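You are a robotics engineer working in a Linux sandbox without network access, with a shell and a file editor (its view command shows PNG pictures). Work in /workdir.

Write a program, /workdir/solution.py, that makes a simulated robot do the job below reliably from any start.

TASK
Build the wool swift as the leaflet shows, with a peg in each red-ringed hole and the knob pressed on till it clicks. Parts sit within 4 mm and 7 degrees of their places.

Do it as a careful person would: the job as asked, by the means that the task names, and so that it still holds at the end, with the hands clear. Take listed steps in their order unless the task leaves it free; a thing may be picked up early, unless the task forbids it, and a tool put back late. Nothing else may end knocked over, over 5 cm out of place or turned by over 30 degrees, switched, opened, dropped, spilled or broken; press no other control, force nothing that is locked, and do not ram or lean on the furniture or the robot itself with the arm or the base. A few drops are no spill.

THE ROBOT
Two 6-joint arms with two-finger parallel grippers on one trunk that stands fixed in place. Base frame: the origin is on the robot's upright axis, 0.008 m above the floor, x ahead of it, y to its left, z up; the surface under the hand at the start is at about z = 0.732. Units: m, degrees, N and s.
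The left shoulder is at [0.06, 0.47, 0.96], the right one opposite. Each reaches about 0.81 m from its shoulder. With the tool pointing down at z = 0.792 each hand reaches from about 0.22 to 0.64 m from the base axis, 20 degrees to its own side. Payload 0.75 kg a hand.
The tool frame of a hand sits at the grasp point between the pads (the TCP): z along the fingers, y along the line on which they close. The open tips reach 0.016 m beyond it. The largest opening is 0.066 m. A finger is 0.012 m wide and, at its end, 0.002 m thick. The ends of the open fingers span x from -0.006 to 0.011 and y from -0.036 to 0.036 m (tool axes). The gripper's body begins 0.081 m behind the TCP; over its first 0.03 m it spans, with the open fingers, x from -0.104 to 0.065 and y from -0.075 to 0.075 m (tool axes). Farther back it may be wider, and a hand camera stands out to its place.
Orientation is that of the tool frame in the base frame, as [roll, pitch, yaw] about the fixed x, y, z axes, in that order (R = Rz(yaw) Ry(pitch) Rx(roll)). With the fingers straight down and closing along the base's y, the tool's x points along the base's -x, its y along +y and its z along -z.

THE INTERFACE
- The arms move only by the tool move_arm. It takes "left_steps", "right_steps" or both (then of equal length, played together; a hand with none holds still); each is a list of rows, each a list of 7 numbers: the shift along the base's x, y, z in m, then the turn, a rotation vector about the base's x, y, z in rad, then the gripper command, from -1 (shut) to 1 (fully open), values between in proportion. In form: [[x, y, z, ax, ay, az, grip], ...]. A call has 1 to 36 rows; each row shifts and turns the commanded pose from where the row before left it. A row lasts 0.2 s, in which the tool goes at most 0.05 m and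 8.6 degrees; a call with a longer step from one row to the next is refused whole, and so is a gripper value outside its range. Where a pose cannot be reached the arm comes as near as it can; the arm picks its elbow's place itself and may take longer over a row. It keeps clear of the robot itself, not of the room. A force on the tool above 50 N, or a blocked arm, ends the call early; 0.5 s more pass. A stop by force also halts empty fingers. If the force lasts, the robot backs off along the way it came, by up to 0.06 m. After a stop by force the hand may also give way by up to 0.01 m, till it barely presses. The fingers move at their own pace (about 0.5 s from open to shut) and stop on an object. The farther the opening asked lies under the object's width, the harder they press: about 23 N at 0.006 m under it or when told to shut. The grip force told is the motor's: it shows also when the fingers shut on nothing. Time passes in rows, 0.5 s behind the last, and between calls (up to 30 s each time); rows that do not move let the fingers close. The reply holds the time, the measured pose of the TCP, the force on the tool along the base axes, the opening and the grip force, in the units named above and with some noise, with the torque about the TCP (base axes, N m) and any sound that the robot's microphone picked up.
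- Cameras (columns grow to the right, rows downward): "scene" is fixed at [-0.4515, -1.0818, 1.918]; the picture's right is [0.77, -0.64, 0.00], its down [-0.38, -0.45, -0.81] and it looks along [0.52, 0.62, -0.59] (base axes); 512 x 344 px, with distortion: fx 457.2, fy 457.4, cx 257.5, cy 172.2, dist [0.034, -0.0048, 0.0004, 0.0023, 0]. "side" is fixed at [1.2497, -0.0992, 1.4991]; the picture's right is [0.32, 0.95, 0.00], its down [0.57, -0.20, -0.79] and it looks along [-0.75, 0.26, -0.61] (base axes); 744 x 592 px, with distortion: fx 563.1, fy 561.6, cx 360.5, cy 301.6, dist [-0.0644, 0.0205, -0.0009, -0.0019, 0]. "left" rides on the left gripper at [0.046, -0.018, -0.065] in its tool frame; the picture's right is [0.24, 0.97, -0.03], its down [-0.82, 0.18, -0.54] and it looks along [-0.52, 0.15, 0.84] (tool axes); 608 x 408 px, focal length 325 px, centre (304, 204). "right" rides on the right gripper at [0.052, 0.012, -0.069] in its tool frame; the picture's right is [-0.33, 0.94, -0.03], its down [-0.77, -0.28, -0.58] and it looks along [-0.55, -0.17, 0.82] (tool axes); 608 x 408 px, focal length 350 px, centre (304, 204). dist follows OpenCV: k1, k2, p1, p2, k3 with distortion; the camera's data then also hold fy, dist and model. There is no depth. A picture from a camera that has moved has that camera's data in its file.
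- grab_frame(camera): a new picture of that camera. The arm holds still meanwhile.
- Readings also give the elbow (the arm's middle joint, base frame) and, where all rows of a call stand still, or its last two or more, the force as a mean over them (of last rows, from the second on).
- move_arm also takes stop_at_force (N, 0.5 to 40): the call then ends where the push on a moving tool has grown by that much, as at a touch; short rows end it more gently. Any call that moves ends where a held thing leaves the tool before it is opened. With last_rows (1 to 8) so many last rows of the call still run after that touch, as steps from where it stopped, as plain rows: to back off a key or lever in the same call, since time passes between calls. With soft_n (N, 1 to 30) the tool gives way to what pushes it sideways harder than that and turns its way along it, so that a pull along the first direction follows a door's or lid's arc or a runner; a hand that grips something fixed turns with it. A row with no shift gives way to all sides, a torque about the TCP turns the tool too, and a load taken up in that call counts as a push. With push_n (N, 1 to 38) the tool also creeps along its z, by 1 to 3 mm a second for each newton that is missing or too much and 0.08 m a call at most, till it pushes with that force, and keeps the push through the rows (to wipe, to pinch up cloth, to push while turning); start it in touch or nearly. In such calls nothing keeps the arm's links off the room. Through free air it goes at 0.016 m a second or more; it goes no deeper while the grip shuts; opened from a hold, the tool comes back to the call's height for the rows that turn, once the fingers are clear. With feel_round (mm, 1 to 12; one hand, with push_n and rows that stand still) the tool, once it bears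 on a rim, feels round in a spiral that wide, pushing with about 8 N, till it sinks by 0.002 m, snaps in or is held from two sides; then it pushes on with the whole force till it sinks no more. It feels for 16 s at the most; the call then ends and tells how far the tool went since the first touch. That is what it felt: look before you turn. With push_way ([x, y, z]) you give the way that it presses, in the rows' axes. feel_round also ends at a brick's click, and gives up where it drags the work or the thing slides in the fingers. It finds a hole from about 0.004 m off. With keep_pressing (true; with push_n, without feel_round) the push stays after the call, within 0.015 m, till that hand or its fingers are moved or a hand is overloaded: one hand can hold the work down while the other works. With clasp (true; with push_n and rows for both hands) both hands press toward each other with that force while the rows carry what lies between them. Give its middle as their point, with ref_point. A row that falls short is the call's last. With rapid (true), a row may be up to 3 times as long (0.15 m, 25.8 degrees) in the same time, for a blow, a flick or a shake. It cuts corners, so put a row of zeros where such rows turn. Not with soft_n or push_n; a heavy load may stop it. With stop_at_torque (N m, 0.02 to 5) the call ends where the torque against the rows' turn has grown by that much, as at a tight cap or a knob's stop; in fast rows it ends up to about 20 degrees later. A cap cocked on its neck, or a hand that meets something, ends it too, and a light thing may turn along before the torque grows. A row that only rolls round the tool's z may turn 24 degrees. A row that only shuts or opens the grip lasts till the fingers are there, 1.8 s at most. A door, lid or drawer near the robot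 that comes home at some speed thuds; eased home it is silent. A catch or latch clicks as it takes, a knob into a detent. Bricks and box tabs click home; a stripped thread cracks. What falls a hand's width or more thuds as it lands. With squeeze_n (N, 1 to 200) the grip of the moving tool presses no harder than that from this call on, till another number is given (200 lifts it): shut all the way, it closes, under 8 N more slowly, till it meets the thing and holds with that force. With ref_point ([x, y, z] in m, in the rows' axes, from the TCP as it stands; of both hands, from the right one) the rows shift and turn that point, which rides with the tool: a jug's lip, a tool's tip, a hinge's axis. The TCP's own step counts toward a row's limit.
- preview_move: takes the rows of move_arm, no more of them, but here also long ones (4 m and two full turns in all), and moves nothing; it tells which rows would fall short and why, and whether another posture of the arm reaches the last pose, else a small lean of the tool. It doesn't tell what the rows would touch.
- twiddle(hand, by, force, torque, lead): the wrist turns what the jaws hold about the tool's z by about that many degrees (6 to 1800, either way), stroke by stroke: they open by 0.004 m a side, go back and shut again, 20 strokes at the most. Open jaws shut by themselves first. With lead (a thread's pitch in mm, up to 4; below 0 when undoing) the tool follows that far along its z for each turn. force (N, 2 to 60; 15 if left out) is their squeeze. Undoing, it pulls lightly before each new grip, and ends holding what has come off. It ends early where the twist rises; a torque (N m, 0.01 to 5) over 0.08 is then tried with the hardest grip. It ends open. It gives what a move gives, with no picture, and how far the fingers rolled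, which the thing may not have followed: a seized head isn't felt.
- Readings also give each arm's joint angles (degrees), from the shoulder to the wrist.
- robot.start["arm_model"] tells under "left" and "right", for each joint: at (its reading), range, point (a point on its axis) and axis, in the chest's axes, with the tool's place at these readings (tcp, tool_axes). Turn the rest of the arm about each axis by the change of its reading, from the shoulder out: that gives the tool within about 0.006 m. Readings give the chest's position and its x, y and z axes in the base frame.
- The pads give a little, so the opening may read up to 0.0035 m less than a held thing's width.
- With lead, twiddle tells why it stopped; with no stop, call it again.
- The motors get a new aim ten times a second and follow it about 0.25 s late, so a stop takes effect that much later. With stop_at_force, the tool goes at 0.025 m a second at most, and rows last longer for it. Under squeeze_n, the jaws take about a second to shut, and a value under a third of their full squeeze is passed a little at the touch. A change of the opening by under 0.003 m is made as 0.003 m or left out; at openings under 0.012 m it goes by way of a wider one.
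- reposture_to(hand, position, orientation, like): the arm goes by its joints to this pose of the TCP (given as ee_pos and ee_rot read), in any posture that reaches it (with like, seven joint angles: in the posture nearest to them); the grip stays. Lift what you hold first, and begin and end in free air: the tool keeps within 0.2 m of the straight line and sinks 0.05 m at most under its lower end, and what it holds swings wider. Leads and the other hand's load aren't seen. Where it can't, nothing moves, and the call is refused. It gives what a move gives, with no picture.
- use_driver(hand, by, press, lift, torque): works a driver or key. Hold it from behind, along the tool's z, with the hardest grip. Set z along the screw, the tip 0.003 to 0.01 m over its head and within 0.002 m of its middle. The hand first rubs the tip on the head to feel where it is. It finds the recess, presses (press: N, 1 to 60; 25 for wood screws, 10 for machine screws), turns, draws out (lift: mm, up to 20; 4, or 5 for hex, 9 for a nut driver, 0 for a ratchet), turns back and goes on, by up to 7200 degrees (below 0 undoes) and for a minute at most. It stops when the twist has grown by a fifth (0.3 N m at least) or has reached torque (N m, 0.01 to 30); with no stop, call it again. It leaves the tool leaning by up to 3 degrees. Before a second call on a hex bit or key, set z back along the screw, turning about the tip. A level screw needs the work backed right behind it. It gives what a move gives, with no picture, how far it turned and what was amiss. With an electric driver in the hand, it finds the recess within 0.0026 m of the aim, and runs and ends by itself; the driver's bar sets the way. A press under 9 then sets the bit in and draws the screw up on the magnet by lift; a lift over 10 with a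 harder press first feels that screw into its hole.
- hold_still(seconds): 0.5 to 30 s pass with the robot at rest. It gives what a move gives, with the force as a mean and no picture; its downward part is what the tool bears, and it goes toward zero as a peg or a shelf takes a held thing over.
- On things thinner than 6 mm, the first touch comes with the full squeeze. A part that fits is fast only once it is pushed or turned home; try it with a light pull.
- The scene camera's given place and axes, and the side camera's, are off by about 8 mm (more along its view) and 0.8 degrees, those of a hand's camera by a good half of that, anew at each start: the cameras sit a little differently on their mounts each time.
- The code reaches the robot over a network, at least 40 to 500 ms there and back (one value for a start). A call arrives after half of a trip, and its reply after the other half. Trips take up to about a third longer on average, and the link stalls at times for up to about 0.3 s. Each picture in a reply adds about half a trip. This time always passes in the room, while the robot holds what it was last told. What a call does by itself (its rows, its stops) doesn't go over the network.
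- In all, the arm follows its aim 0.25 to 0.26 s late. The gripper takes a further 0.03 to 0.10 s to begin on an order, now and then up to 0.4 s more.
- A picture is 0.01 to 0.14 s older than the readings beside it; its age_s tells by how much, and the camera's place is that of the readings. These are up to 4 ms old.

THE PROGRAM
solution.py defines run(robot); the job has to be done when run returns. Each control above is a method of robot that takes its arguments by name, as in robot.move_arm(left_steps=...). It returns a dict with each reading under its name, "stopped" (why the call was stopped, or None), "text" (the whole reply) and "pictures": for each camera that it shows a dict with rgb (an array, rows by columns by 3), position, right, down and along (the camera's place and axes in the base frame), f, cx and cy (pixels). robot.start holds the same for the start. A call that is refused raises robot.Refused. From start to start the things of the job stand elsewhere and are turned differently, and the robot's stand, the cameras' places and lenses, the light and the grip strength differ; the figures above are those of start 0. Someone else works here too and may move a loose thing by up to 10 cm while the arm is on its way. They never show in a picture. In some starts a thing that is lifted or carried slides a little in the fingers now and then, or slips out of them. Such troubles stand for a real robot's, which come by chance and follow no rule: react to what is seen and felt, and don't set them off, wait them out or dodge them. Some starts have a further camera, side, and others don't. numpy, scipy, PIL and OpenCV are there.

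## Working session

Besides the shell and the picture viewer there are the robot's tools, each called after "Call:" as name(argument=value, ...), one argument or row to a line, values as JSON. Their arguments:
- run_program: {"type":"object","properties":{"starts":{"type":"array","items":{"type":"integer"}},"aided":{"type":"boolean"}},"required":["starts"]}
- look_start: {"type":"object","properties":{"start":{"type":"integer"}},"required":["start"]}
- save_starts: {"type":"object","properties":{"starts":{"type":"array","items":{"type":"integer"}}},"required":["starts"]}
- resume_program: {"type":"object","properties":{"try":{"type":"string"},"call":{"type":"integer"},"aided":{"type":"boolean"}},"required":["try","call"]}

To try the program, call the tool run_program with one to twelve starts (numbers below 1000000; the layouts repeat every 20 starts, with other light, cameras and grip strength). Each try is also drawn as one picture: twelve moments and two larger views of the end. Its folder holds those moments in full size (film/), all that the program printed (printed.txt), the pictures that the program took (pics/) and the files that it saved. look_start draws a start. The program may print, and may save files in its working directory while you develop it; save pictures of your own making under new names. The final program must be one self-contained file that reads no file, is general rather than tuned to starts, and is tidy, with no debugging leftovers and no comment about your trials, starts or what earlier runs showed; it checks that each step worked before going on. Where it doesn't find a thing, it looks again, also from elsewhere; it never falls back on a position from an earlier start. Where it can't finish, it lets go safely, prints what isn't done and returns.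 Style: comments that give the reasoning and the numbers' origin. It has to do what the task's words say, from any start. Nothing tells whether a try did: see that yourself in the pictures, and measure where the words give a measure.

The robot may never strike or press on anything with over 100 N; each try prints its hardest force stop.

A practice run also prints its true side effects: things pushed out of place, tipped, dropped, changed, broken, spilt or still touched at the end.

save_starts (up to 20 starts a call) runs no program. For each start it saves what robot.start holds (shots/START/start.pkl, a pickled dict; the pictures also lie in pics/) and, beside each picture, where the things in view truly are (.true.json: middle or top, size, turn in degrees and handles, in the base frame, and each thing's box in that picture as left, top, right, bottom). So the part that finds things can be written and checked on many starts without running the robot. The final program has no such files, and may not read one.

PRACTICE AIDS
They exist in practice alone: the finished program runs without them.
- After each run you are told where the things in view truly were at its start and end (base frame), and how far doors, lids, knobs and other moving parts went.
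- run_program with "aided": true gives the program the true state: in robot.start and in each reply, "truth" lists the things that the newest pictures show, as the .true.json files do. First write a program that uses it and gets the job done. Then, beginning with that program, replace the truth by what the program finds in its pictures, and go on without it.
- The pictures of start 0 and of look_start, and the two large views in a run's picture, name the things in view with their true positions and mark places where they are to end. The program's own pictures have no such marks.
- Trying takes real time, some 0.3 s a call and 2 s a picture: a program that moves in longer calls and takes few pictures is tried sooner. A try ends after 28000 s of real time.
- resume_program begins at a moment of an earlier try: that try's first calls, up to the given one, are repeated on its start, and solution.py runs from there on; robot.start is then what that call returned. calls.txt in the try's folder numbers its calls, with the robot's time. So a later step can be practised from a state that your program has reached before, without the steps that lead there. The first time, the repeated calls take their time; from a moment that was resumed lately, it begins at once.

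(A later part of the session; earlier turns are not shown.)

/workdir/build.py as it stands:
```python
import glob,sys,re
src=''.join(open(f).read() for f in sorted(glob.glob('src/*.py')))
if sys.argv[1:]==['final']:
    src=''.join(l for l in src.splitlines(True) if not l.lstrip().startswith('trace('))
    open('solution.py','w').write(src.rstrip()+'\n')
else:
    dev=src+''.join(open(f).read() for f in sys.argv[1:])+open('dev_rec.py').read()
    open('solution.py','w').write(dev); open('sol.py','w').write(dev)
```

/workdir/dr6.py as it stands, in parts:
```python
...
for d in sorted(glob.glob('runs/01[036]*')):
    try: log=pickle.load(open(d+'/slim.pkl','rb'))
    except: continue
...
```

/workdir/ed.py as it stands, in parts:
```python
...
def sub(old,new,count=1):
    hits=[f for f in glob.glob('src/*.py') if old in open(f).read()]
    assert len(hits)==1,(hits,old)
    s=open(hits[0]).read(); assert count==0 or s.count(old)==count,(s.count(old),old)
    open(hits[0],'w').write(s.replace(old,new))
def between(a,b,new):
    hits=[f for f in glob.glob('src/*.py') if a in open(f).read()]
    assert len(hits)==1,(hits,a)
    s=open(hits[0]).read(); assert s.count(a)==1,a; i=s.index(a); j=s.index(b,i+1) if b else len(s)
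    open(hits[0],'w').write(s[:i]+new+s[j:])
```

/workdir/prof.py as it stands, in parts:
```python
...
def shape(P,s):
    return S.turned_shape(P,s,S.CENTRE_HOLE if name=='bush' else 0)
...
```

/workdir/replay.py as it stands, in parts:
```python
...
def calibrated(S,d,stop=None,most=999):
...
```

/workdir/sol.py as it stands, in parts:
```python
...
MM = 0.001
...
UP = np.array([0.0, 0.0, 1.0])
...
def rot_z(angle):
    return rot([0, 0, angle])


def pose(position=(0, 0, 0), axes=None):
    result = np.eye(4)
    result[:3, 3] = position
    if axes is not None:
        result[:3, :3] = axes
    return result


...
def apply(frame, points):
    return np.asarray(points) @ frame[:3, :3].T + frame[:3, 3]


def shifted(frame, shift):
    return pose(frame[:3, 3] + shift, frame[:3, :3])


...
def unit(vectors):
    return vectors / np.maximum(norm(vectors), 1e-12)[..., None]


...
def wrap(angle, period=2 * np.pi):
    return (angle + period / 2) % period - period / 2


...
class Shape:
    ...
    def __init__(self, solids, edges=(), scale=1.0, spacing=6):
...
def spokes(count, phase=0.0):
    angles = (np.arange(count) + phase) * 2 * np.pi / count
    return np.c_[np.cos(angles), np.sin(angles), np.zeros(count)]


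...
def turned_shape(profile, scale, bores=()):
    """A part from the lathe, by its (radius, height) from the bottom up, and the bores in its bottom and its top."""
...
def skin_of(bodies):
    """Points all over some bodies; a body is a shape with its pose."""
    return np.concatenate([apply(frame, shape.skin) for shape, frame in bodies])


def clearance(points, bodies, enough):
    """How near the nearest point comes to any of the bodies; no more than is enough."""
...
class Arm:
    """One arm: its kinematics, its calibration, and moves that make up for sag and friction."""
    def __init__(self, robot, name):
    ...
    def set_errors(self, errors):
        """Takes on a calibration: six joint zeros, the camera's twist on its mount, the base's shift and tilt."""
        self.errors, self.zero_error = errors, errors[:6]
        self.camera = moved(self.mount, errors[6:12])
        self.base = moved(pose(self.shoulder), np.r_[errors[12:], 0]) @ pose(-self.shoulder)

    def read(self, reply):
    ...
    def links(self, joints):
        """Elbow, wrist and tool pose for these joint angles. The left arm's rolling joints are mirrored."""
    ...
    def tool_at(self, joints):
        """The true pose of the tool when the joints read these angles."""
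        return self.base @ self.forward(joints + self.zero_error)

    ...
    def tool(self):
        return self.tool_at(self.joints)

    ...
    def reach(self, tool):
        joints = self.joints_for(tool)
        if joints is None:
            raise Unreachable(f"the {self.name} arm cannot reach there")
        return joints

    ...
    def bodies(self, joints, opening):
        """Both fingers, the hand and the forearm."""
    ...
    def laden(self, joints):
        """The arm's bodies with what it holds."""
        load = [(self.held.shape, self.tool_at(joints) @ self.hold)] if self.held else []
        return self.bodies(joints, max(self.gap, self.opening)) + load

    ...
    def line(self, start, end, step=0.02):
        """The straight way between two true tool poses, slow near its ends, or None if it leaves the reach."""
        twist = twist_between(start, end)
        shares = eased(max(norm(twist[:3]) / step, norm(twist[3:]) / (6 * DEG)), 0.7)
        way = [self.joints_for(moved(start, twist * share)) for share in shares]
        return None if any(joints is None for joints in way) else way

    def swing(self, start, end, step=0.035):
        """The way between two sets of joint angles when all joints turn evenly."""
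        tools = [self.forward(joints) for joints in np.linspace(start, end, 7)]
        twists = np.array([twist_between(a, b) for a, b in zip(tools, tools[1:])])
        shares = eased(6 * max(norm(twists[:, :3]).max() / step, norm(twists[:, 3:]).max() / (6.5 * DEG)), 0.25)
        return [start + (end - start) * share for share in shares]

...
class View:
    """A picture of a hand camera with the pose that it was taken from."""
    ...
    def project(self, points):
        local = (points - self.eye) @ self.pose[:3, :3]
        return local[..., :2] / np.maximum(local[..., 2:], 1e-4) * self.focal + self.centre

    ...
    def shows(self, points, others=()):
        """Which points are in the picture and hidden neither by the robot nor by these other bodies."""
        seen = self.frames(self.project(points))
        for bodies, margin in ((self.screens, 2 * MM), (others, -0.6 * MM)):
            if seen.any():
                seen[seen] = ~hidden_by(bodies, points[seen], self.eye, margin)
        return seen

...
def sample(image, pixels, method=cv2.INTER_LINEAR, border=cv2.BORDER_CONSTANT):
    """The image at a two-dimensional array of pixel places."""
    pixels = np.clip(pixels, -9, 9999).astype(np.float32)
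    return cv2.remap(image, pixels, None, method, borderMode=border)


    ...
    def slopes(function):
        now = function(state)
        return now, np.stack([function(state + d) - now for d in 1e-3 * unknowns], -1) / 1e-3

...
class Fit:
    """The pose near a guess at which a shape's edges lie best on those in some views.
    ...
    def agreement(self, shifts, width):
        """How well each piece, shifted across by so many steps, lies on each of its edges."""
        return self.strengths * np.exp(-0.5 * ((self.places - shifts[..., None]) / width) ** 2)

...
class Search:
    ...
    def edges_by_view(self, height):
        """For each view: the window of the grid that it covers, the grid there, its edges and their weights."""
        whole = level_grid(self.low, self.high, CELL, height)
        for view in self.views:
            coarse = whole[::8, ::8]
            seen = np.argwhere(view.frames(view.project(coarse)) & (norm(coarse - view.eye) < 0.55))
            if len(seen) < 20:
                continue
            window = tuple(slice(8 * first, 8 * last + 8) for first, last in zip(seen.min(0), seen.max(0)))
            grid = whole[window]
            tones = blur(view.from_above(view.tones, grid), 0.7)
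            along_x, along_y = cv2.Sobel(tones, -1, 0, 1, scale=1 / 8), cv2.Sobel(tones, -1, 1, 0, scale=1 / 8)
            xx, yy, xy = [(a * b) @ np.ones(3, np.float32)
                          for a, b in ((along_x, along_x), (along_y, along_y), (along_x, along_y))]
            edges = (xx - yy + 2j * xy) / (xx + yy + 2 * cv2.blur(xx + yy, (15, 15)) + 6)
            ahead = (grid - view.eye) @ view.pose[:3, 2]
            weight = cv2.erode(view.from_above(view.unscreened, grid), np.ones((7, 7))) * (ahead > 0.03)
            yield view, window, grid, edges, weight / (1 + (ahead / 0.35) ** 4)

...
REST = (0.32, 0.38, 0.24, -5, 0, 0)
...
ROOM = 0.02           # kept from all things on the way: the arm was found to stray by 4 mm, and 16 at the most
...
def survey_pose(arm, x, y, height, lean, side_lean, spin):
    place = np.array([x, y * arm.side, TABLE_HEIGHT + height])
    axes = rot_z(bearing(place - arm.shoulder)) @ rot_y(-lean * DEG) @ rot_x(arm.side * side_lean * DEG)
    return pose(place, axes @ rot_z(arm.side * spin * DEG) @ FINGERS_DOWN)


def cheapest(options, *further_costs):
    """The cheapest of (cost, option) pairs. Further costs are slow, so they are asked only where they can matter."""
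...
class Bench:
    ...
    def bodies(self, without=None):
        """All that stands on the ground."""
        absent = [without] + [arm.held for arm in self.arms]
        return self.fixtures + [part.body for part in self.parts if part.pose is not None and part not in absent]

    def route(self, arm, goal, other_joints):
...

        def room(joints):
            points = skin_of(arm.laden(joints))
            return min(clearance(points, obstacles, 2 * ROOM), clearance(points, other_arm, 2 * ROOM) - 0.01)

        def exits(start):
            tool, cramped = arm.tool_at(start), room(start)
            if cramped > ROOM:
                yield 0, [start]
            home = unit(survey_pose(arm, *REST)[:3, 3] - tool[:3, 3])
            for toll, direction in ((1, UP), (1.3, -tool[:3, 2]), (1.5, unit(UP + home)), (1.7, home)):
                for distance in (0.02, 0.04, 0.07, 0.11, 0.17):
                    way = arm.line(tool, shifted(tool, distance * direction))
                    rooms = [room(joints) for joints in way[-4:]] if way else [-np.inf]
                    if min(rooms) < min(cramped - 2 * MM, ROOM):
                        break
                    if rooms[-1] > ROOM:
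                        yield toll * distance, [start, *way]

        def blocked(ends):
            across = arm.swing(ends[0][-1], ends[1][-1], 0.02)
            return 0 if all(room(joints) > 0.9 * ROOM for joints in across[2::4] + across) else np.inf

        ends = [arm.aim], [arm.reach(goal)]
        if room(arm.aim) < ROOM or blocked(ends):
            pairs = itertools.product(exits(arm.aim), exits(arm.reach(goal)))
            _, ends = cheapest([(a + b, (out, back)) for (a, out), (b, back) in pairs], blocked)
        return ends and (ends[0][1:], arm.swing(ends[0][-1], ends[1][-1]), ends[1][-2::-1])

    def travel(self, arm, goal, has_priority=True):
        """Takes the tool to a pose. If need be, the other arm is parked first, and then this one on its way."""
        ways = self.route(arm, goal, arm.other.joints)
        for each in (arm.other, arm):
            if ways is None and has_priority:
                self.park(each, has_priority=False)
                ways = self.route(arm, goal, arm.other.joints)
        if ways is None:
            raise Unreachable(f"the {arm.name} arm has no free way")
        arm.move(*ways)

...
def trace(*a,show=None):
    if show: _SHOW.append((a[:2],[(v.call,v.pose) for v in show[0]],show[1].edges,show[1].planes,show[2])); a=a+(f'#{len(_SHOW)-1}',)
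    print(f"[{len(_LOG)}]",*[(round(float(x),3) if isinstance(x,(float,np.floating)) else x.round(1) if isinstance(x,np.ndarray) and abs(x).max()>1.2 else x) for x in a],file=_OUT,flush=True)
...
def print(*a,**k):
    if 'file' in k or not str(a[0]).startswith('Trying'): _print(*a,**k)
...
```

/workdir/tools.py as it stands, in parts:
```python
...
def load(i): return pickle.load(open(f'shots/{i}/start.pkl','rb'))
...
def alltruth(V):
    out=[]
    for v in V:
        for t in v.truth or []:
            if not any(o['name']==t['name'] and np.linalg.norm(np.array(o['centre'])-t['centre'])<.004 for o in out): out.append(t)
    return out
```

View /workdir/v/a.png

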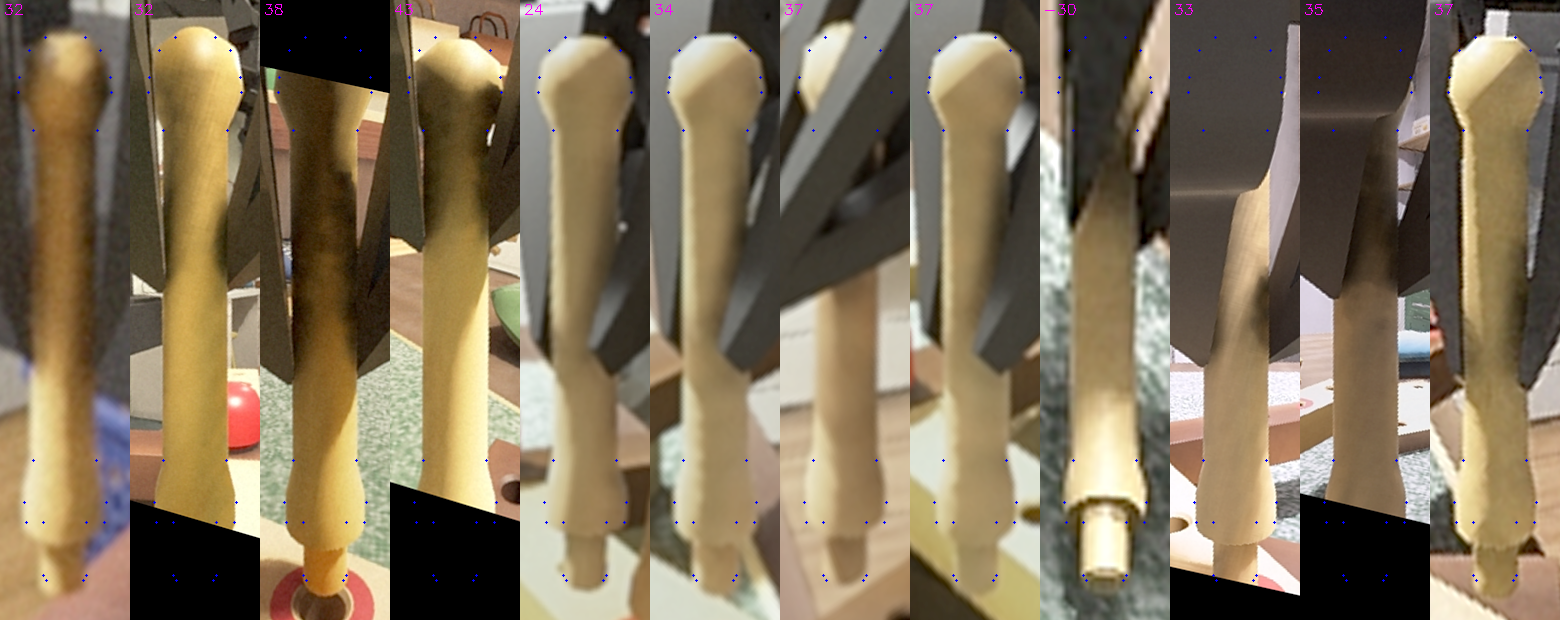

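```bash
cd /workdir && export OMP_NUM_THREADS=1 && cat > pp2.py <<'E'
import sol as S, numpy as np, sys, pickle, glob, cv2, re, time
D=[]
for run in ['016_start%d'%i for i in (63,68,69,73,76,71)]:
    d='runs/'+run; st,log=pickle.load(open(d+'/log.pkl','rb')); sh=pickle.load(open(d+'/show.pkl','rb')); last=-99; n=0
    for name,vs,edges,planes,T in sh:
        if name[0]!='hold' or 'peg' not in name[1] or vs[0][0]-last<30 or n>4: continue
        last=vs[0][0]; V=[]; n+=1
        for c,P in vs:
            p=list(log[c][2]['pictures'].values())[0]; v=S.View.__new__(S.View); v.rgb=cv2.imdecode(p['rgb'],1); v.pose=P; v.eye=P[:3,3]; v.focal=p['f']; v.centre=np.array([p['cx'],p['cy']])-.5; v.size=np.array(v.rgb.shape[1::-1]); v.screens=[]; V.append(v)
        D.append((edges[:,0,2].max()/.1085,T,V))
    del log
print(len(D))
def score(prof,upd=False):
    sh={}; out=[]
    for i,(s,T,V) in enumerate(D):
        if s not in sh: sh[s]=S.turned_shape(prof,s)
        f=S.Fit.__new__(S.Fit); f.search=lambda:0; piv=T@S.pose([0,0,.05]); f.__init__(sh[s],T,piv,[.001,.001,.002,.01,.01,0,0],V)
        out.append(f.agreement(f.slopes@(f.state-f.origin),1.0).max(1).mean())
        if upd: D[i]=(s,f.pose,V)
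    return np.mean(out)
print('old',score(S.PEG))
P=np.array([(3.5,0),(4.4,1.5),(4.4,13),(7.9,13),(8,16.5),(6.4,25),(6.4,91),(9.3,98.3),(9.1,101.3),(7.1,106.5),(4,109)])
score(P,True); best=score(P,True); print(best); t=time.time()
groups=[[(0,0)],[(1,0),(2,0)],[(1,1)],[(3,0)],[(4,0)],[(4,1)],[(5,0)],[(5,1)],[(6,0)],[(6,1)],[(7,0)],[(7,1)],[(8,0)],[(8,1)],[(9,0)],[(9,1)],[(10,0)]]
for rnd in range(3):
    for g in groups:
        if time.time()-t>380: break
        for sg in(1,-1):
            Q=P.copy()
            for i,j in g: Q[i,j]+=sg*(.15,.6)[j]
            v=score(Q)
            if v>best: best,P=v,Q; break
    best=score(P,True); print(best,P.round(2).tolist(),flush=True)
E
python pp2.py
```

```text
30
old 0.5647531818119831
0.589627764447449
0.6062849117349333 [[3.65, 0.0], [4.55, 1.5], [4.55, 13.0], [8.05, 13.0], [8.15, 17.1], [6.55, 25.6], [6.55, 90.4], [9.45, 97.7], [9.25, 101.9], [7.25, 106.5], [4.15, 109.0]]
0.6087347763333295 [[3.65, 0.0], [4.55, 0.9], [4.55, 13.0], [8.05, 13.0], [8.0, 17.7], [6.4, 25.6], [6.55, 90.4], [9.45, 97.7], [9.25, 101.9], [7.25, 106.5], [4.15, 109.0]]
0.6098471984077097 [[3.65, 0.0], [4.4, 0.9], [4.4, 13.0], [8.05, 13.0], [8.0, 18.3], [6.4, 25.6], [6.55, 91.0], [9.45, 97.7], [9.25, 101.9], [7.25, 106.5], [4.15, 109.0]]
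```

```bash
cd /workdir && for s in 61 70; do grep -v -e candidate -e sink -e calibration runs/016_start$s/trace.txt | grep -m1 -B9 -A7 "out of reach" | cut -c1-330; echo; done; grep -m1 -B8 -A3 "REPLY.*force" runs/016_start65/trace.txt | grep -v candidate| cut -c1-300; tail -22 runs/016_start65/trace.txt | cut -c1-160; grep -v "move miss" runs/016_start79/trace.txt | cut -c1-200
```

```text
[99] gap 33.9 34.414
[100] put [57.5 45.7 74.5 -6.1 51.7 28. ]
[101]    move miss [-1.4 -1.3  0.1]
[103]    move miss [-3.2 -3.2  0.2]
[105] hold cross foot (0, 0, 0) support 0.577 state [0.283 0.007 0.159 0.06  0.298 0.128 0.   ] doubt 0.216 #12
[105] refit foot support 0.499 moved [0.225 0.09  0.061] tilt 0.454 doubt 0.288 #13
[122] refit foot support 0.547 moved [-0.2  1.5 -0.3] tilt 0.075 doubt 0.217 #14
[122] refit cross foot support 0.61 moved [-0.048  0.899  0.132] tilt 0.631 doubt 0.223 #15
[122] seated? cross foot [-0.371  0.314  0.132] tilt 0.631 turn 0.012
[123] REPLY move_arm None ['right hand out of reach, approached as far as the arm can: row 29 (row 29: the arm would meet the other arm; short by 0.007 m and 0.0 degrees)']
[123] SETBACK the right arm did not get there: out of reach
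[124] REPLY move_arm None ['left hand out of reach, approached as far as the arm can: row 1 (row 1: the arm would meet the other arm; short by 0.006 m and 0.0 degrees)']
[125] REPLY move_arm None ['right hand out of reach, approached as far as the arm can: row 18 (row 18: the arm would meet the other arm; short by 0.003 m and 0.0 degrees)']
[125] SETBACK the right arm did not get there: out of reach
[126] REPLY move_arm None ['left hand out of reach, approached as far as the arm can: row 1 (row 1: the arm would meet the other arm; short by 0.024 m and 3.0 degrees)']
[127] REPLY move_arm None ['right hand out of reach, approached as far as the arm can: row 19 (row 19: the arm would meet the other arm; short by 0.006 m and 0.0 degrees)']
[127] SETBACK the right arm did not get there: out of reach

[145] seated? foot [-0.323 -0.462  0.226] tilt 0.926 turn 0.256
[146]    move miss [2.5 1.8 1.6]
[147]    move miss [-0.052 -0.386  0.483]
[149]    move miss [ 0.1 -0.2 -3.3]
[150] refit cross foot support 0.054 moved [ 2.  -2.   1.5] tilt 6.977 doubt 0.378 #18
[151]    move miss [-4.9 -2.2 -2. ]
[154]    move miss [7.7 7.8 3.2]
[156]    move miss [-1.3 -3.4 -2.1]
[158]    move miss [0.528 0.172 0.08 ]
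[160] REPLY move_arm None ['left hand out of reach, approached as far as the arm can: row 26 (row 26: the arm would meet the other arm; short by 0.005 m and 0.0 degrees)']
[160] SETBACK the left arm did not get there: out of reach
[161] REPLY move_arm None ['left hand out of reach, approached as far as the arm can: row 3 (row 3: the arm would meet the other arm; short by 0.021 m and 0.0 degrees)']
[162] REPLY move_arm None ['left hand out of reach, approached as far as the arm can: row 1 (row 1: the arm would meet the other arm; short by 0.019 m and 2.0 degrees)']
[162] SETBACK the left arm did not get there: out of reach
[163] REPLY move_arm None ['left hand out of reach, approached as far as the arm can: row 1 (row 1: the arm would meet the other arm; short by 0.018 m and 2.0 degrees)']
[164] REPLY move_arm None ['left hand out of reach, approached as far as the arm can: row 1 (row 1: the arm would meet the other arm; short by 0.019 m and 2.0 degrees)']
[164] SETBACK the left arm did not get there: out of reach

[70] take miss [ 0.135  0.449 -0.652]
[71] gap 33.6 34.081
[72] put [ 44.3  37.5  91.9  11.3  51.1 -80.4]
[73]    move miss [1.  1.1 3.3]
[75]    move miss [-3.2 -5.4 -0.7]
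[76] hold foot (0, 0, 0) support 0.548 state [-0.7  0.1  2.3  0.3  4.6 -0.   0. ] doubt 0.235 #5
[81]    sink 0 0.616 [ 1.083 -0.594] [-0.1, 1.7, 2.7]
[85]    move miss [-1.4  1.3 -4.8]
[88] REPLY move_arm stopped in row 29 (left hand): the force on the tool passed its limit at 50 N (the readings are from after the stop) (hand on the other arm); the commanded pose is now the measured one ['left hand out of reach, approached as far as the arm can: row 28 (row 28: the arm would meet 
[88] SETBACK the left arm did not get there: stopped in row 29 (left hand): the force on the tool passed its limit at 50 N (the readings are from after the stop) (hand on the other arm); the commanded pose is now the measured one
[89] REPLY move_arm None ['stops so far: 1, the hardest at 50 N']
[90] REPLY move_arm None ['stops so far: 1, the hardest at 50 N']
                 ~~~~~~~~~~~~~~~^^^^^^^^^^^^^^^^^^^^^^^^^^^^^^^^^^^^
  File "solution.py", line 1123, in candidates
    + search.standing(pose(level * UP), ribs[:5 if self.height > 2 * self.width else 3], count))
      ~~~~~~~~~~~~~~~^^^^^^^^^^^^^^^^^^^^^^^^^^^^^^^^^^^^^^^^^^^^^^^^^^^^^^^^^^^^^^^^^^^^^^^^^^
  File "solution.py", line 992, in standing
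    score = np.mean([self.mean_map(sides(*rib)).real for rib in ribs], 0)
                     ~~~~~~~~~~~~~^^^^^^^^^^^^^
  File "solution.py", line 946, in mean_map
    for window, values, weight in layers:
                                  ^^^^^^
  File "solution.py", line 985, in sides
    for view, window, grid, edges, weight in self.edges_by_view(rest[2, 3] + height):
                                             ~~~~~~~~~~~~~~~~~~^^^^^^^^^^^^^^^^^^^^^
  File "solution.py", line 934, in edges_by_view
    tones = blur(view.from_above(view.tones, grid), 0.7)
                 ~~~~~~~~~~~~~~~^^^^^^^^^^^^^^^^^^
  File "solution.py", line 626, in from_above
    plane = self.pose[:3, :3].T @ np.c_[grid[0, 1] - corner, grid[1, 0] - corner, corner - self.eye]
                                        ~~~~^^^^^^
IndexError: index 1 is out of bounds for axis 1 with size 1

[1191] real time 4724.88 cpu 683.284
[58] calibration 45 109 35 1531 [0.247 0.582]
[58] calibration 45 116 35 1602 [0.226 0.531]
[58] calibration 25 120 35 1635 [0.229 0.545]
[58] calibration 5 119 35 1617 [0.225 0.524]
[58] level 0.75 doubt 0.205
[58] board [ 0.662 -0.179  0.75 ] -0.25 1.099 support -0.001 [-0.85   0.452  0.     0.     0.    -0.25  -0.064]
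[58] board [ 0.662 -0.181  0.75 ] 0.294 1.096 support -0.008 [-0.02  -0.154  0.     0.     0.     0.544 -0.164]
[58] SETBACK the board is not to be seen
[58] END ['all parts']
[58] real time 167.021 cpu 25.093
```

```bash
cd /workdir && export OMP_NUM_THREADS=1 && cat ed.py && python - <<'E'
from ed import *
between("PEG = [(3.7, 0)","\n\n# The robot's own shapes","""PEG = [(3.6, 0), (4.5, 1), (4.5, 13), (8, 13), (8, 18), (6.5, 25.5), (6.5, 91), (9.4, 97.7), (9.3, 102), (7.2, 106.5),
       (4.1, 109)]""")
E
grep -n -A3 "^PEG = " src/10_shape.py
cat > oa.py <<'E'
import sol as S, numpy as np, pickle, sys, glob
class R: pass
for d in sorted(glob.glob('runs/'+sys.argv[1])):
    try: log=pickle.load(open(d+'/slim.pkl','rb'))
    except: continue
    calls=[int(l[1:l.index(']')])-1 for l in open(d+'/trace.txt') if 'other arm' in l and 'REPLY' in l][:1]
    def arms(r):
        A=[]
        for n in('left','right'):
            a=S.Arm.__new__(S.Arm); a.name=n; a.side=1 if n=='left' else -1; a.shoulder=np.array([.06,.47*a.side,.96]); a.mount=np.eye(4); a.set_errors(np.zeros(17)); a.read(r); A.append(a)
        return A
    def gaps(r):
        l,rr=arms(r); L,Rr=l.bodies(l.joints,l.gap),rr.bodies(rr.joints,rr.gap)
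        return np.array([[S.clearance(S.skin_of([a]),[b],.3) for b in Rr] for a in L])*1e3
    for c in calls:
        r=log[c][2]; print(d,c,[(a.name,(a.joints/S.DEG).round(),a.tool[:3,3].round(3),a.links(a.joints)[1].round(3)) for a in arms(r)]); print(gaps(r).round())
    hi=calls[0] if calls else 600
    G=sorted((round(gaps(r).min()),i) for i,(n,k,r) in enumerate(log[:hi]) if n=='move_arm' and len(list(k.values())[0])>4)
    print(d,'nearest accepted',G[:4])
E
python oa.py "016*"; grep -m1 "REPLY.*force" runs/016_start65/trace.txt
```

```text
import glob
def sub(old,new,count=1):
    hits=[f for f in glob.glob('src/*.py') if old in open(f).read()]
    assert len(hits)==1,(hits,old)
    s=open(hits[0]).read(); assert count==0 or s.count(old)==count,(s.count(old),old)
    open(hits[0],'w').write(s.replace(old,new))
def between(a,b,new):
    hits=[f for f in glob.glob('src/*.py') if a in open(f).read()]
    assert len(hits)==1,(hits,a)
    s=open(hits[0]).read(); assert s.count(a)==1,a; i=s.index(a); j=s.index(b,i+1) if b else len(s)
    open(hits[0],'w').write(s[:i]+new+s[j:])
158:PEG = [(3.6, 0), (4.5, 1), (4.5, 13), (8, 13), (8, 18), (6.5, 25.5), (6.5, 91), (9.4, 97.7), (9.3, 102), (7.2, 106.5),
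159-       (4.1, 109)]
160-
161-# The robot's own shapes. A finger's inner face is y = 0 at its tip; it tapers as its own camera shows. The hand's
runs/016_start60 nearest accepted [(-26, 133), (-21, 203), (-20, 472), (-14, 456)]
runs/016_start61 122 [('left', array([58., 40., 76., -6., 56., 28.]), array([0.362, 0.025, 0.822]), array([0.331, 0.04 , 1.019])), ('right', array([ 56.,  46.,  70., -33.,  96.,  18.]), array([ 0.392, -0.169,  0.855]), array([ 0.353, -0.032,  0.994]))]
[[ 59. 108.  32. 117.]
 [ 22.  99. -22.  43.]
 [ 42.  39. -26.  -9.]
 [170. 170.  23.  19.]]
runs/016_start61 nearest accepted [(31, 82), (33, 73), (59, 102), (61, 119)]
runs/016_start63 nearest accepted [(-23, 426), (-16, 311), (-11, 424), (-1, 127)]
runs/016_start65 87 [('left', array([ 63.,  45.,  63., -18.,  93.,  83.]), array([0.325, 0.077, 0.861]), array([ 0.301, -0.012,  1.038])), ('right', array([ 41.,  27., 101.,  57.,  47., -25.]), array([ 0.344, -0.061,  0.865]), array([ 0.381, -0.191,  1.012]))]
[[118. 141. 107. 198.]
 [  8.  80.  60. 123.]
 [  1.  82.   4.  86.]
 [ 77. 184.  70. 128.]]
runs/016_start65 nearest accepted [(35, 74), (48, 83), (62, 84), (68, 17)]
runs/016_start68 nearest accepted [(-25, 302), (-23, 348), (-2, 88), (5, 380)]
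runs/016_start69 nearest accepted [(-7, 478), (-6, 91), (-3, 164), (25, 488)]
runs/016_start70 159 [('left', array([ 69.,  33.,  82., -26.,  66.,  29.]), array([0.309, 0.041, 0.872]), array([0.234, 0.017, 1.056])), ('right', array([ 58.,  22., 100., -27.,  43., -77.]), array([ 0.367, -0.094,  0.877]), array([ 0.283, -0.111,  1.057]))]
[[156.  33.  38. 168.]
 [ 58.  48.  -5. 102.]
 [ 49.   4. -33.  41.]
 [116.  82.  39.  65.]]
runs/016_start70 nearest accepted [(-11, 152), (19, 135), (27, 143), (34, 150)]
runs/016_start71 nearest accepted [(5, 139), (10, 309), (16, 453), (19, 311)]
runs/016_start73 nearest accepted [(-27, 157), (-25, 584), (-5, 580), (3, 75)]
runs/016_start76 nearest accepted [(-27, 418), (-5, 402), (-2, 206), (16, 121)]
runs/016_start79 nearest accepted [(69, 17), (95, 21), (96, 19), (102, 15)]
[88] REPLY move_arm stopped in row 29 (left hand): the force on the tool passed its limit at 50 N (the readings are from after the stop) (hand on the other arm); the commanded pose is now the measured one ['left hand out of reach, approached as far as the arm can: row 28 (row 28: the arm would meet the other arm; short by 0.007 m and 0.0 degrees)', 'stops so far: 1, the hardest at 50 N', 'stopped in row 29 (left hand): the force on the tool passed its limit at 50 N (the readings are from after the stop) (hand on the other arm); the commanded pose is now the measured one']
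```

View /workdir/runs/016_start61/film.png

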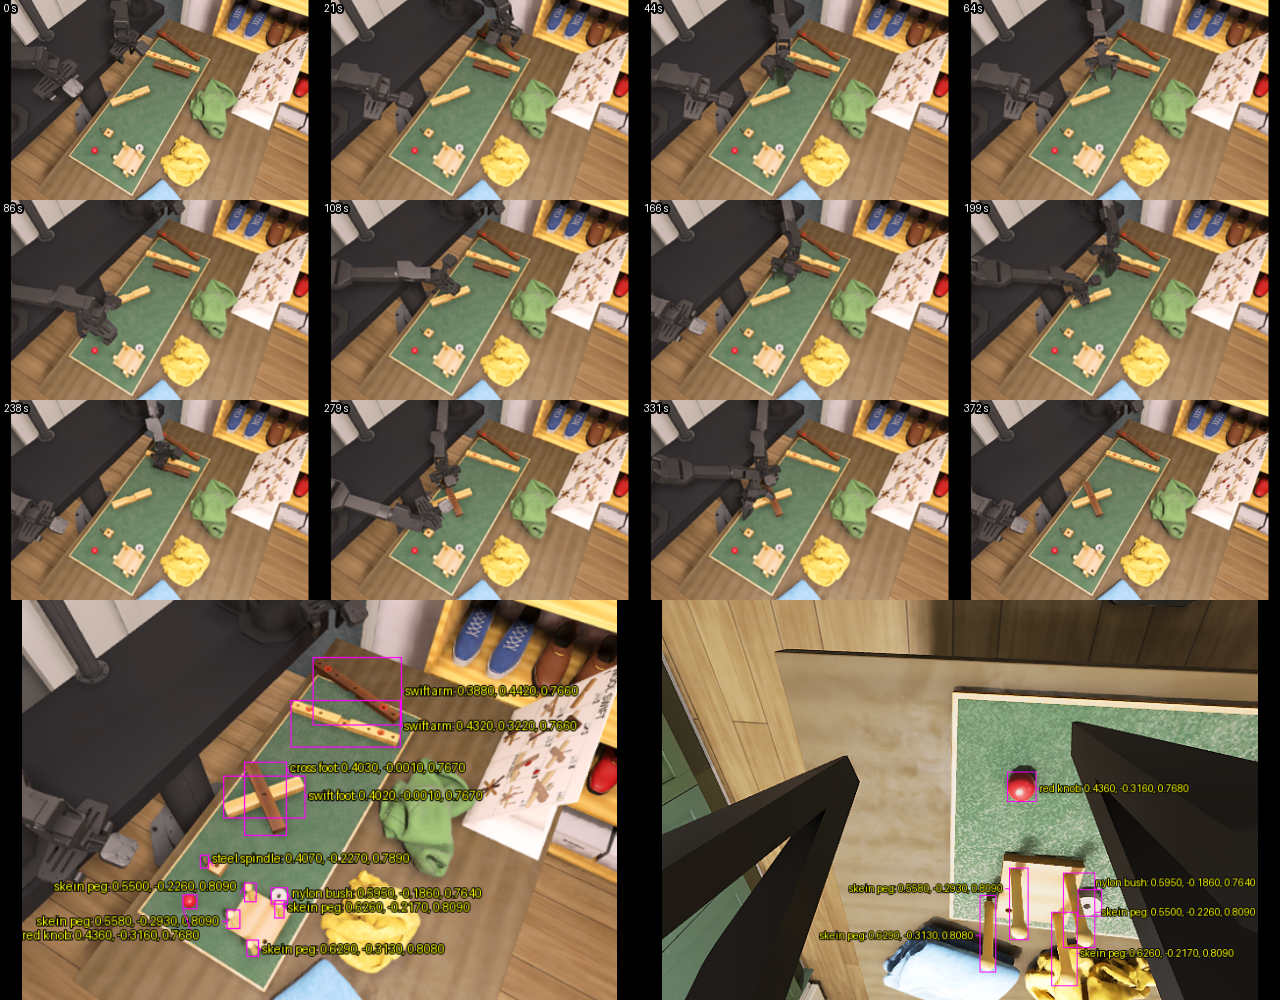

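```bash
cd /workdir && export OMP_NUM_THREADS=1 && python - <<'E'
from ed import *
between("        def room(joints):","    def travel(self",'''        def room(joints):
            """From the things, and from the other arm, which strays too."""
            points = skin_of(arm.laden(joints))
            return np.array([clearance(points, obstacles, 2 * ROOM), clearance(points, other_arm, 2 * ROOM) - 0.01])

        def exits(start):
            tool, cramped = arm.tool_at(start), room(start)
            if cramped.min() > ROOM:
                yield 0, [start]
            home = unit(survey_pose(arm, *REST)[:3, 3] - tool[:3, 3])
            for toll, direction in ((1, UP), (1.3, -tool[:3, 2]), (1.5, unit(UP + home)), (1.7, home)):
                for distance in (0.02, 0.04, 0.07, 0.11, 0.17):
                    way = arm.line(tool, shifted(tool, distance * direction))
                    rooms = np.array([room(joints) for joints in way[-4:]] if way else [-np.inf])
                    if np.any(rooms < np.minimum(cramped - 2 * MM, ROOM)):
                        break
                    if rooms[-1].min() > ROOM:
                        yield toll * distance, [start, *way]

        def blocked(ends):
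            across = arm.swing(ends[0][-1], ends[1][-1], 0.02)
            return 0 if all(room(joints).min() > 0.9 * ROOM for joints in across[2::4] + across) else np.inf

        end = arm.reach(goal)
        if room(end)[1] < ROOM:
            return None
        ends = [arm.aim], [end]
        if room(arm.aim).min() < ROOM or blocked(ends):
            pairs = itertools.product(exits(arm.aim), exits(end))
            _, ends = cheapest([(a + b, (out, back)) for (a, out), (b, back) in pairs], blocked)
        return ends and (ends[0][1:], arm.swing(ends[0][-1], ends[1][-1]), ends[1][-2::-1])

''')
sub("            if len(seen) < 20:\n","            if len(seen) < 20 or not np.ptp(seen, axis=0).all():\n")
E
python build.py; cat replay.py f5.py | cut -c1-200; python show.py 016_start79 c3-14 c33-42
```

```text
import pickle,glob,cv2,numpy as np
class End(BaseException): pass
class Replay:
    class Refused(Exception): pass
    def __init__(s,d,stop=None):
        s.start,s.log=pickle.load(open(glob.glob(f'runs/{d}/log.pkl')[0],'rb')); s.i=0; s.stop=stop or len(s.log)
    def __getattr__(s,n):
        if n.startswith('__'): raise AttributeError(n)
        def g(**k):
            if s.i>=s.stop: raise End()
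            m,_,r=s.log[s.i]
            if m!=n: print('replay diverged at',s.i,m,n); raise End()
            s.i+=1; r=dict(r); r['pictures']={a:{**p,'rgb':cv2.imdecode(p['rgb'],1)} for a,p in r['pictures'].items()}
            return r
        return g
def views_of(S,d,stop=None,most=999):
    """all views of a run, without running its logic"""
    R=Replay(d,stop); arms={h:S.Arm(R,h) for h in('left','right')}; V=[]; arms['left'].other=arms['right']; arms['right'].other=arms['left']
    while R.i<R.stop and len(V)<most:
        n,k,r=R.log[R.i]
        if n=='grab_frame' and k['camera'] in arms:
            v=S.View(arms[k['camera']]); v.call=R.i; v.state={h:(a.joints.copy(),a.gap) for h,a in arms.items()}; v.truth=r.get('truth'); V.append(v)
        else:
            R.i+=1
            if 'left_ee_pos' in r:
                for a in arms.values(): a.read(r)
    return list(arms.values()),V
def calibrated(S,d,stop=None,most=999):
    import os
    arms,V=views_of(S,d,stop,most); f=glob.glob(f'runs/{d}')[0]+'/cal.pkl'
    if not os.path.exists(f):
        z,_=S.calibrate(arms,V[:28],0.75); pickle.dump((z,[a.errors for a in arms]),open(f,'wb'))
    z,c=pickle.load(open(f,'rb'))
    for a,x in zip(arms,c): a.set_errors(x)
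    for v in V: v.place()
    return arms,V,z
# offline take_stock vs truth (+ plans with -p); prints only what is notable
import sol as S, numpy as np, sys, time, io
from replay import *
from tools import *
plans='-p' in sys.argv
for run in [a for a in sys.argv[1:] if a[0]!='-']:
    t0=time.time(); S._OUT=open(f'v/f5_{run}.txt','w')
    arms,V,z=calibrated(S,run,most=28); V=V[:28]; T=alltruth(V)
    B=S.Builder(Replay(run)); B.arms=arms; B.level=z
    def sv(): B.find_board(V); B.furnish(); return V
    B.survey=sv; B.locate=lambda p,*a:[]; out=[]
    try: B.take_stock()
    except Exception as e: out.append(repr(e))
    sup={l.split('found ')[1].split(' [')[0]:l.split('support ')[1].split()[:1] for l in open(f'v/f5_{run}.txt') if 'found' in l}
    for p in B.parts:
        key={'foot':'swift foot','light arm':'arm','dark arm':'arm'}.get(p.name,p.name.split()[0] if 'peg' in p.name else p.name)
        C=[t for t in T if key in t['name']]
        if p.pose is None: out.append(f'MISSING {p.name} {[(t["centre"],t["tilt"]) for t in C]}'); continue
        t=min(C,key=lambda t:np.linalg.norm(p.middle-t['centre'])); d=(p.middle-t['centre'])*1e3; tl=S.tilt_of(p.pose)/S.DEG
        if np.linalg.norm(d)>13 or min(abs(tl-t['tilt']),abs(180-tl-t['tilt']) if p.name=='bush' else 99)>5: out.append(f'WRONG {p.name} {p.middle.round(3)} {tl:.0f} {sup[p.name]} true {t["centre"]} {
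        elif sum(map(float,sup[p.name]))<.36: out.append(f'weak {p.name} {sup[p.name]}')
    out.append('scale %+.1f%%'%(100*B.scale/(max(t['size'][0] for t in T if 'board' in t['name'])/.88)-100)); out.append('t %.0f'%(time.time()-t0))
    print(run,'|',' | '.join(out),flush=True)
```

View /workdir/v/a.png

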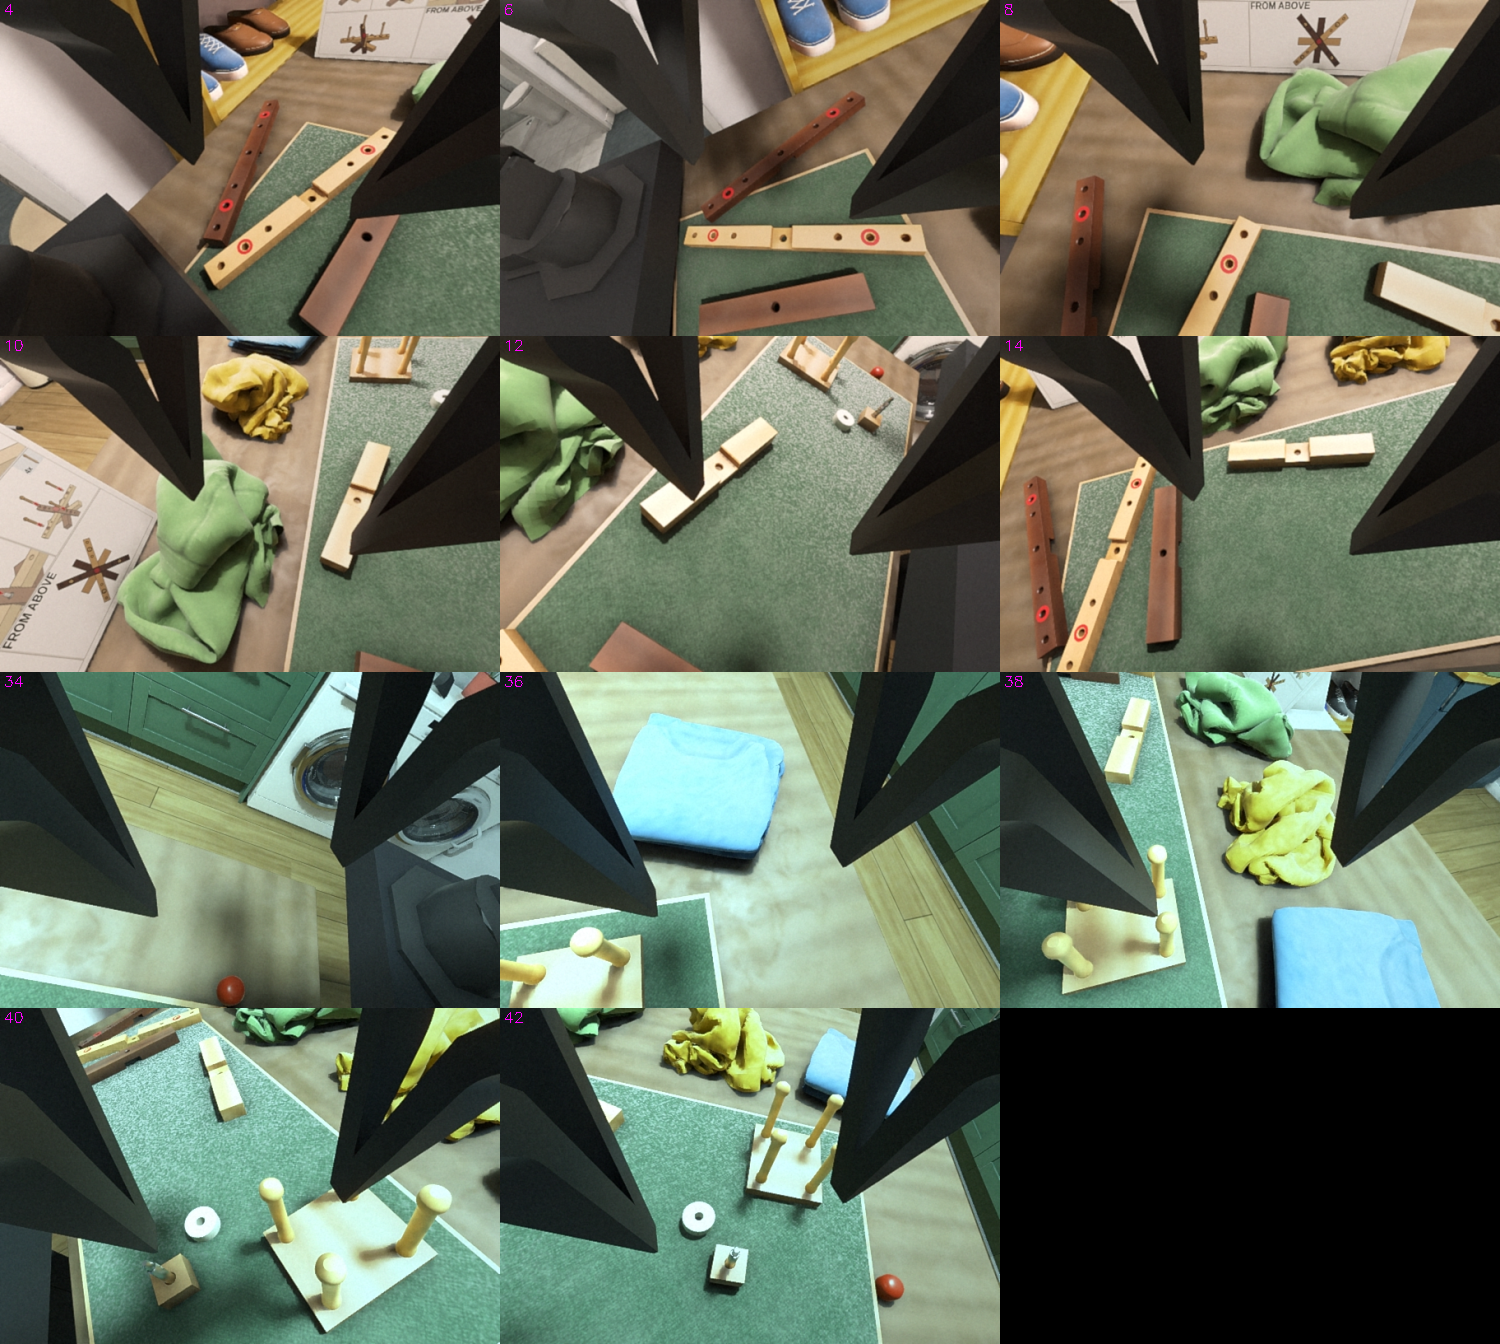

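```bash
cd /workdir && export OMP_NUM_THREADS=1 && grep -n "felt()" src/*.py; cat > wb.py <<'E'
import sol as S, numpy as np, glob, pickle, os
from replay import *
from tools import *
S._OUT=open('/dev/null','w'); OUT=[]
for d in sorted(glob.glob('runs/013*')+glob.glob('runs/016_start79')):
    run=d[5:]
    try: arms,V,z=calibrated(S,run,most=28)
    except Exception as e: print(run,e); continue
    T=alltruth(V); b=[t for t in T if 'board' in t['name']][0]; s=b['size'][0]/.88; F=S.pose([*b['centre'][:2],z],S.rot_z(S.wrap(np.radians(b['yaw']+90),np.pi)))
    g=lambda xs,ys,h:S.apply(F,[(x*s,y*s,h) for x in xs for y in ys])
    spots=dict(felt=g(np.linspace(-.15,.15,20),np.linspace(-.4,.4,40),0),table=g(np.linspace(.195,.21,3),np.linspace(-.4,.4,60),-.01))
    for n in('bush','knob','swift foot','cross foot'):
        t=[t for t in T if n in t['name']][0]; spots[n]=np.array([*t['centre'][:2],t['foot_top_z'][1]-.003])+.008*S.spokes(10)+(.06*S.rot_z(np.radians(t['yaw']))[:,0] if 'foot' in n else 0)
    for a in arms:
        W=[v for v in V if v.arm is a]; row={}
        for n,P in spots.items():
            c=[S.sample(v.rgb,v.project(P[v.shows(P)])[None])[0] for v in W if v.shows(P).any()]; row[n]=np.concatenate(c)+.5 if c else np.full((1,3),np.nan)
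        row['all']=np.concatenate([v.rgb[v.unscreened>0][::50] for v in W[-6:]])+.5; row['finger']=np.concatenate([v.rgb[cv2.dilate(v.unscreened,np.ones((41,41)))==0][::50] for v in W])+.5
        OUT.append((run,a.name,row))
pickle.dump(OUT,open('v/wb.pkl','wb'))
E
timeout 560 python wb.py; python - <<'E'
import pickle,numpy as np
np.set_printoptions(precision=2,suppress=True,linewidth=200)
O=pickle.load(open('v/wb.pkl','rb')); ch=lambda c:np.median(np.log(c[:,[0,2]]/c[:,1:2]),0)
M={n:np.array([ch(r[n]) for _,_,r in O]) for n in O[0][2]}
for n,m in M.items():
    print(n.ljust(11),*[f'{ref}: {np.nanmedian(x,0)} sd {np.nanstd(x,0)} min {np.nanmin(x,0)} |' for ref,x in(('raw',m),('all',m-M['all']),('fing',m-M['finger']))])
print(M['all'].T)
for n in('felt','table'):
    x=np.array([np.percentile(np.log(r[n][:,0]/r[n][:,1])-ch(r['all'])[0],[10,30,50,70,80]) for _,_,r in O]); print(n,x.min(0),x.max(0))
E
```

```text
src/35_calib.py:10:    mask = sample(cv2.erode(view.felt(), np.ones((7, 7))), pixels, cv2.INTER_NEAREST)
src/60_bench.py:289:                               for image in (view.felt() * view.unscreened, view.unscreened)] for view in views], 0)
felt        raw: [-0.13 -0.2 ] sd [0.07 0.06] min [-0.36 -0.3 ] | all: [-0.05  0.01] sd [0.04 0.02] min [-0.18 -0.02] | fing: [-0.21 -0.02] sd [0.03 0.03] min [-0.25 -0.08] |
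table       raw: [ 0.15 -0.19] sd [0.09 0.09] min [-0.09 -0.36] | all: [0.22 0.03] sd [0.06 0.06] min [ 0.08 -0.13] | fing: [ 0.07 -0.02] sd [0.06 0.06] min [-0.03 -0.16] |
bush        raw: [ 0. -0.] sd [0.03 0.02] min [-0.1  -0.04] | all: [0.06 0.21] sd [0.04 0.06] min [-0.    0.04] | fing: [-0.07  0.15] sd [0.06 0.06] min [-0.19  0.01] |
knob        raw: [0.69 0.  ] sd [0.23 0.15] min [ 0.27 -0.37] | all: [0.78 0.18] sd [0.24 0.15] min [ 0.34 -0.15] | fing: [0.62 0.14] sd [0.24 0.15] min [ 0.22 -0.24] |
swift foot  raw: [ 0.04 -0.12] sd [0.05 0.12] min [-0.06 -0.42] | all: [0.11 0.07] sd [0.06 0.11] min [ 0.   -0.23] | fing: [-0.03  0.03] sd [0.07 0.12] min [-0.19 -0.27] |
cross foot  raw: [ 0.34 -0.24] sd [0.08 0.1 ] min [ 0.07 -0.49] | all: [ 0.4  -0.04] sd [0.07 0.08] min [ 0.21 -0.26] | fing: [ 0.26 -0.11] sd [0.07 0.08] min [ 0.11 -0.3 ] |
all         raw: [-0.06 -0.22] sd [0.06 0.06] min [-0.24 -0.31] | all: [0. 0.] sd [0. 0.] min [0. 0.] | fing: [-0.15 -0.05] sd [0.05 0.03] min [-0.21 -0.1 ] |
finger      raw: [ 0.06 -0.16] sd [0.08 0.07] min [-0.24 -0.26] | all: [0.15 0.05] sd [0.05 0.03] min [-0.01 -0.02] | fing: [0. 0.] sd [0. 0.] min [0. 0.] |
[[-0.07 -0.12 -0.05 -0.04 -0.05 -0.13  0.02 -0.09 -0.06 -0.05 -0.09 -0.15 -0.   -0.   -0.04 -0.01  0.01 -0.12  0.   -0.09 -0.08 -0.07  0.   -0.15 -0.03 -0.24]
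 [-0.03 -0.12 -0.22 -0.16 -0.17 -0.25 -0.13 -0.24 -0.24 -0.22 -0.22 -0.31 -0.17 -0.21 -0.27 -0.25 -0.16 -0.25 -0.23 -0.23 -0.17 -0.08 -0.14 -0.27 -0.22 -0.16]]
felt [-0.31 -0.24 -0.18 -0.1   0.01] [-0.1  -0.05 -0.01  0.04  0.15]
table [-0.    0.06  0.08  0.09  0.1 ] [0.25 0.29 0.31 0.35 0.37]
```

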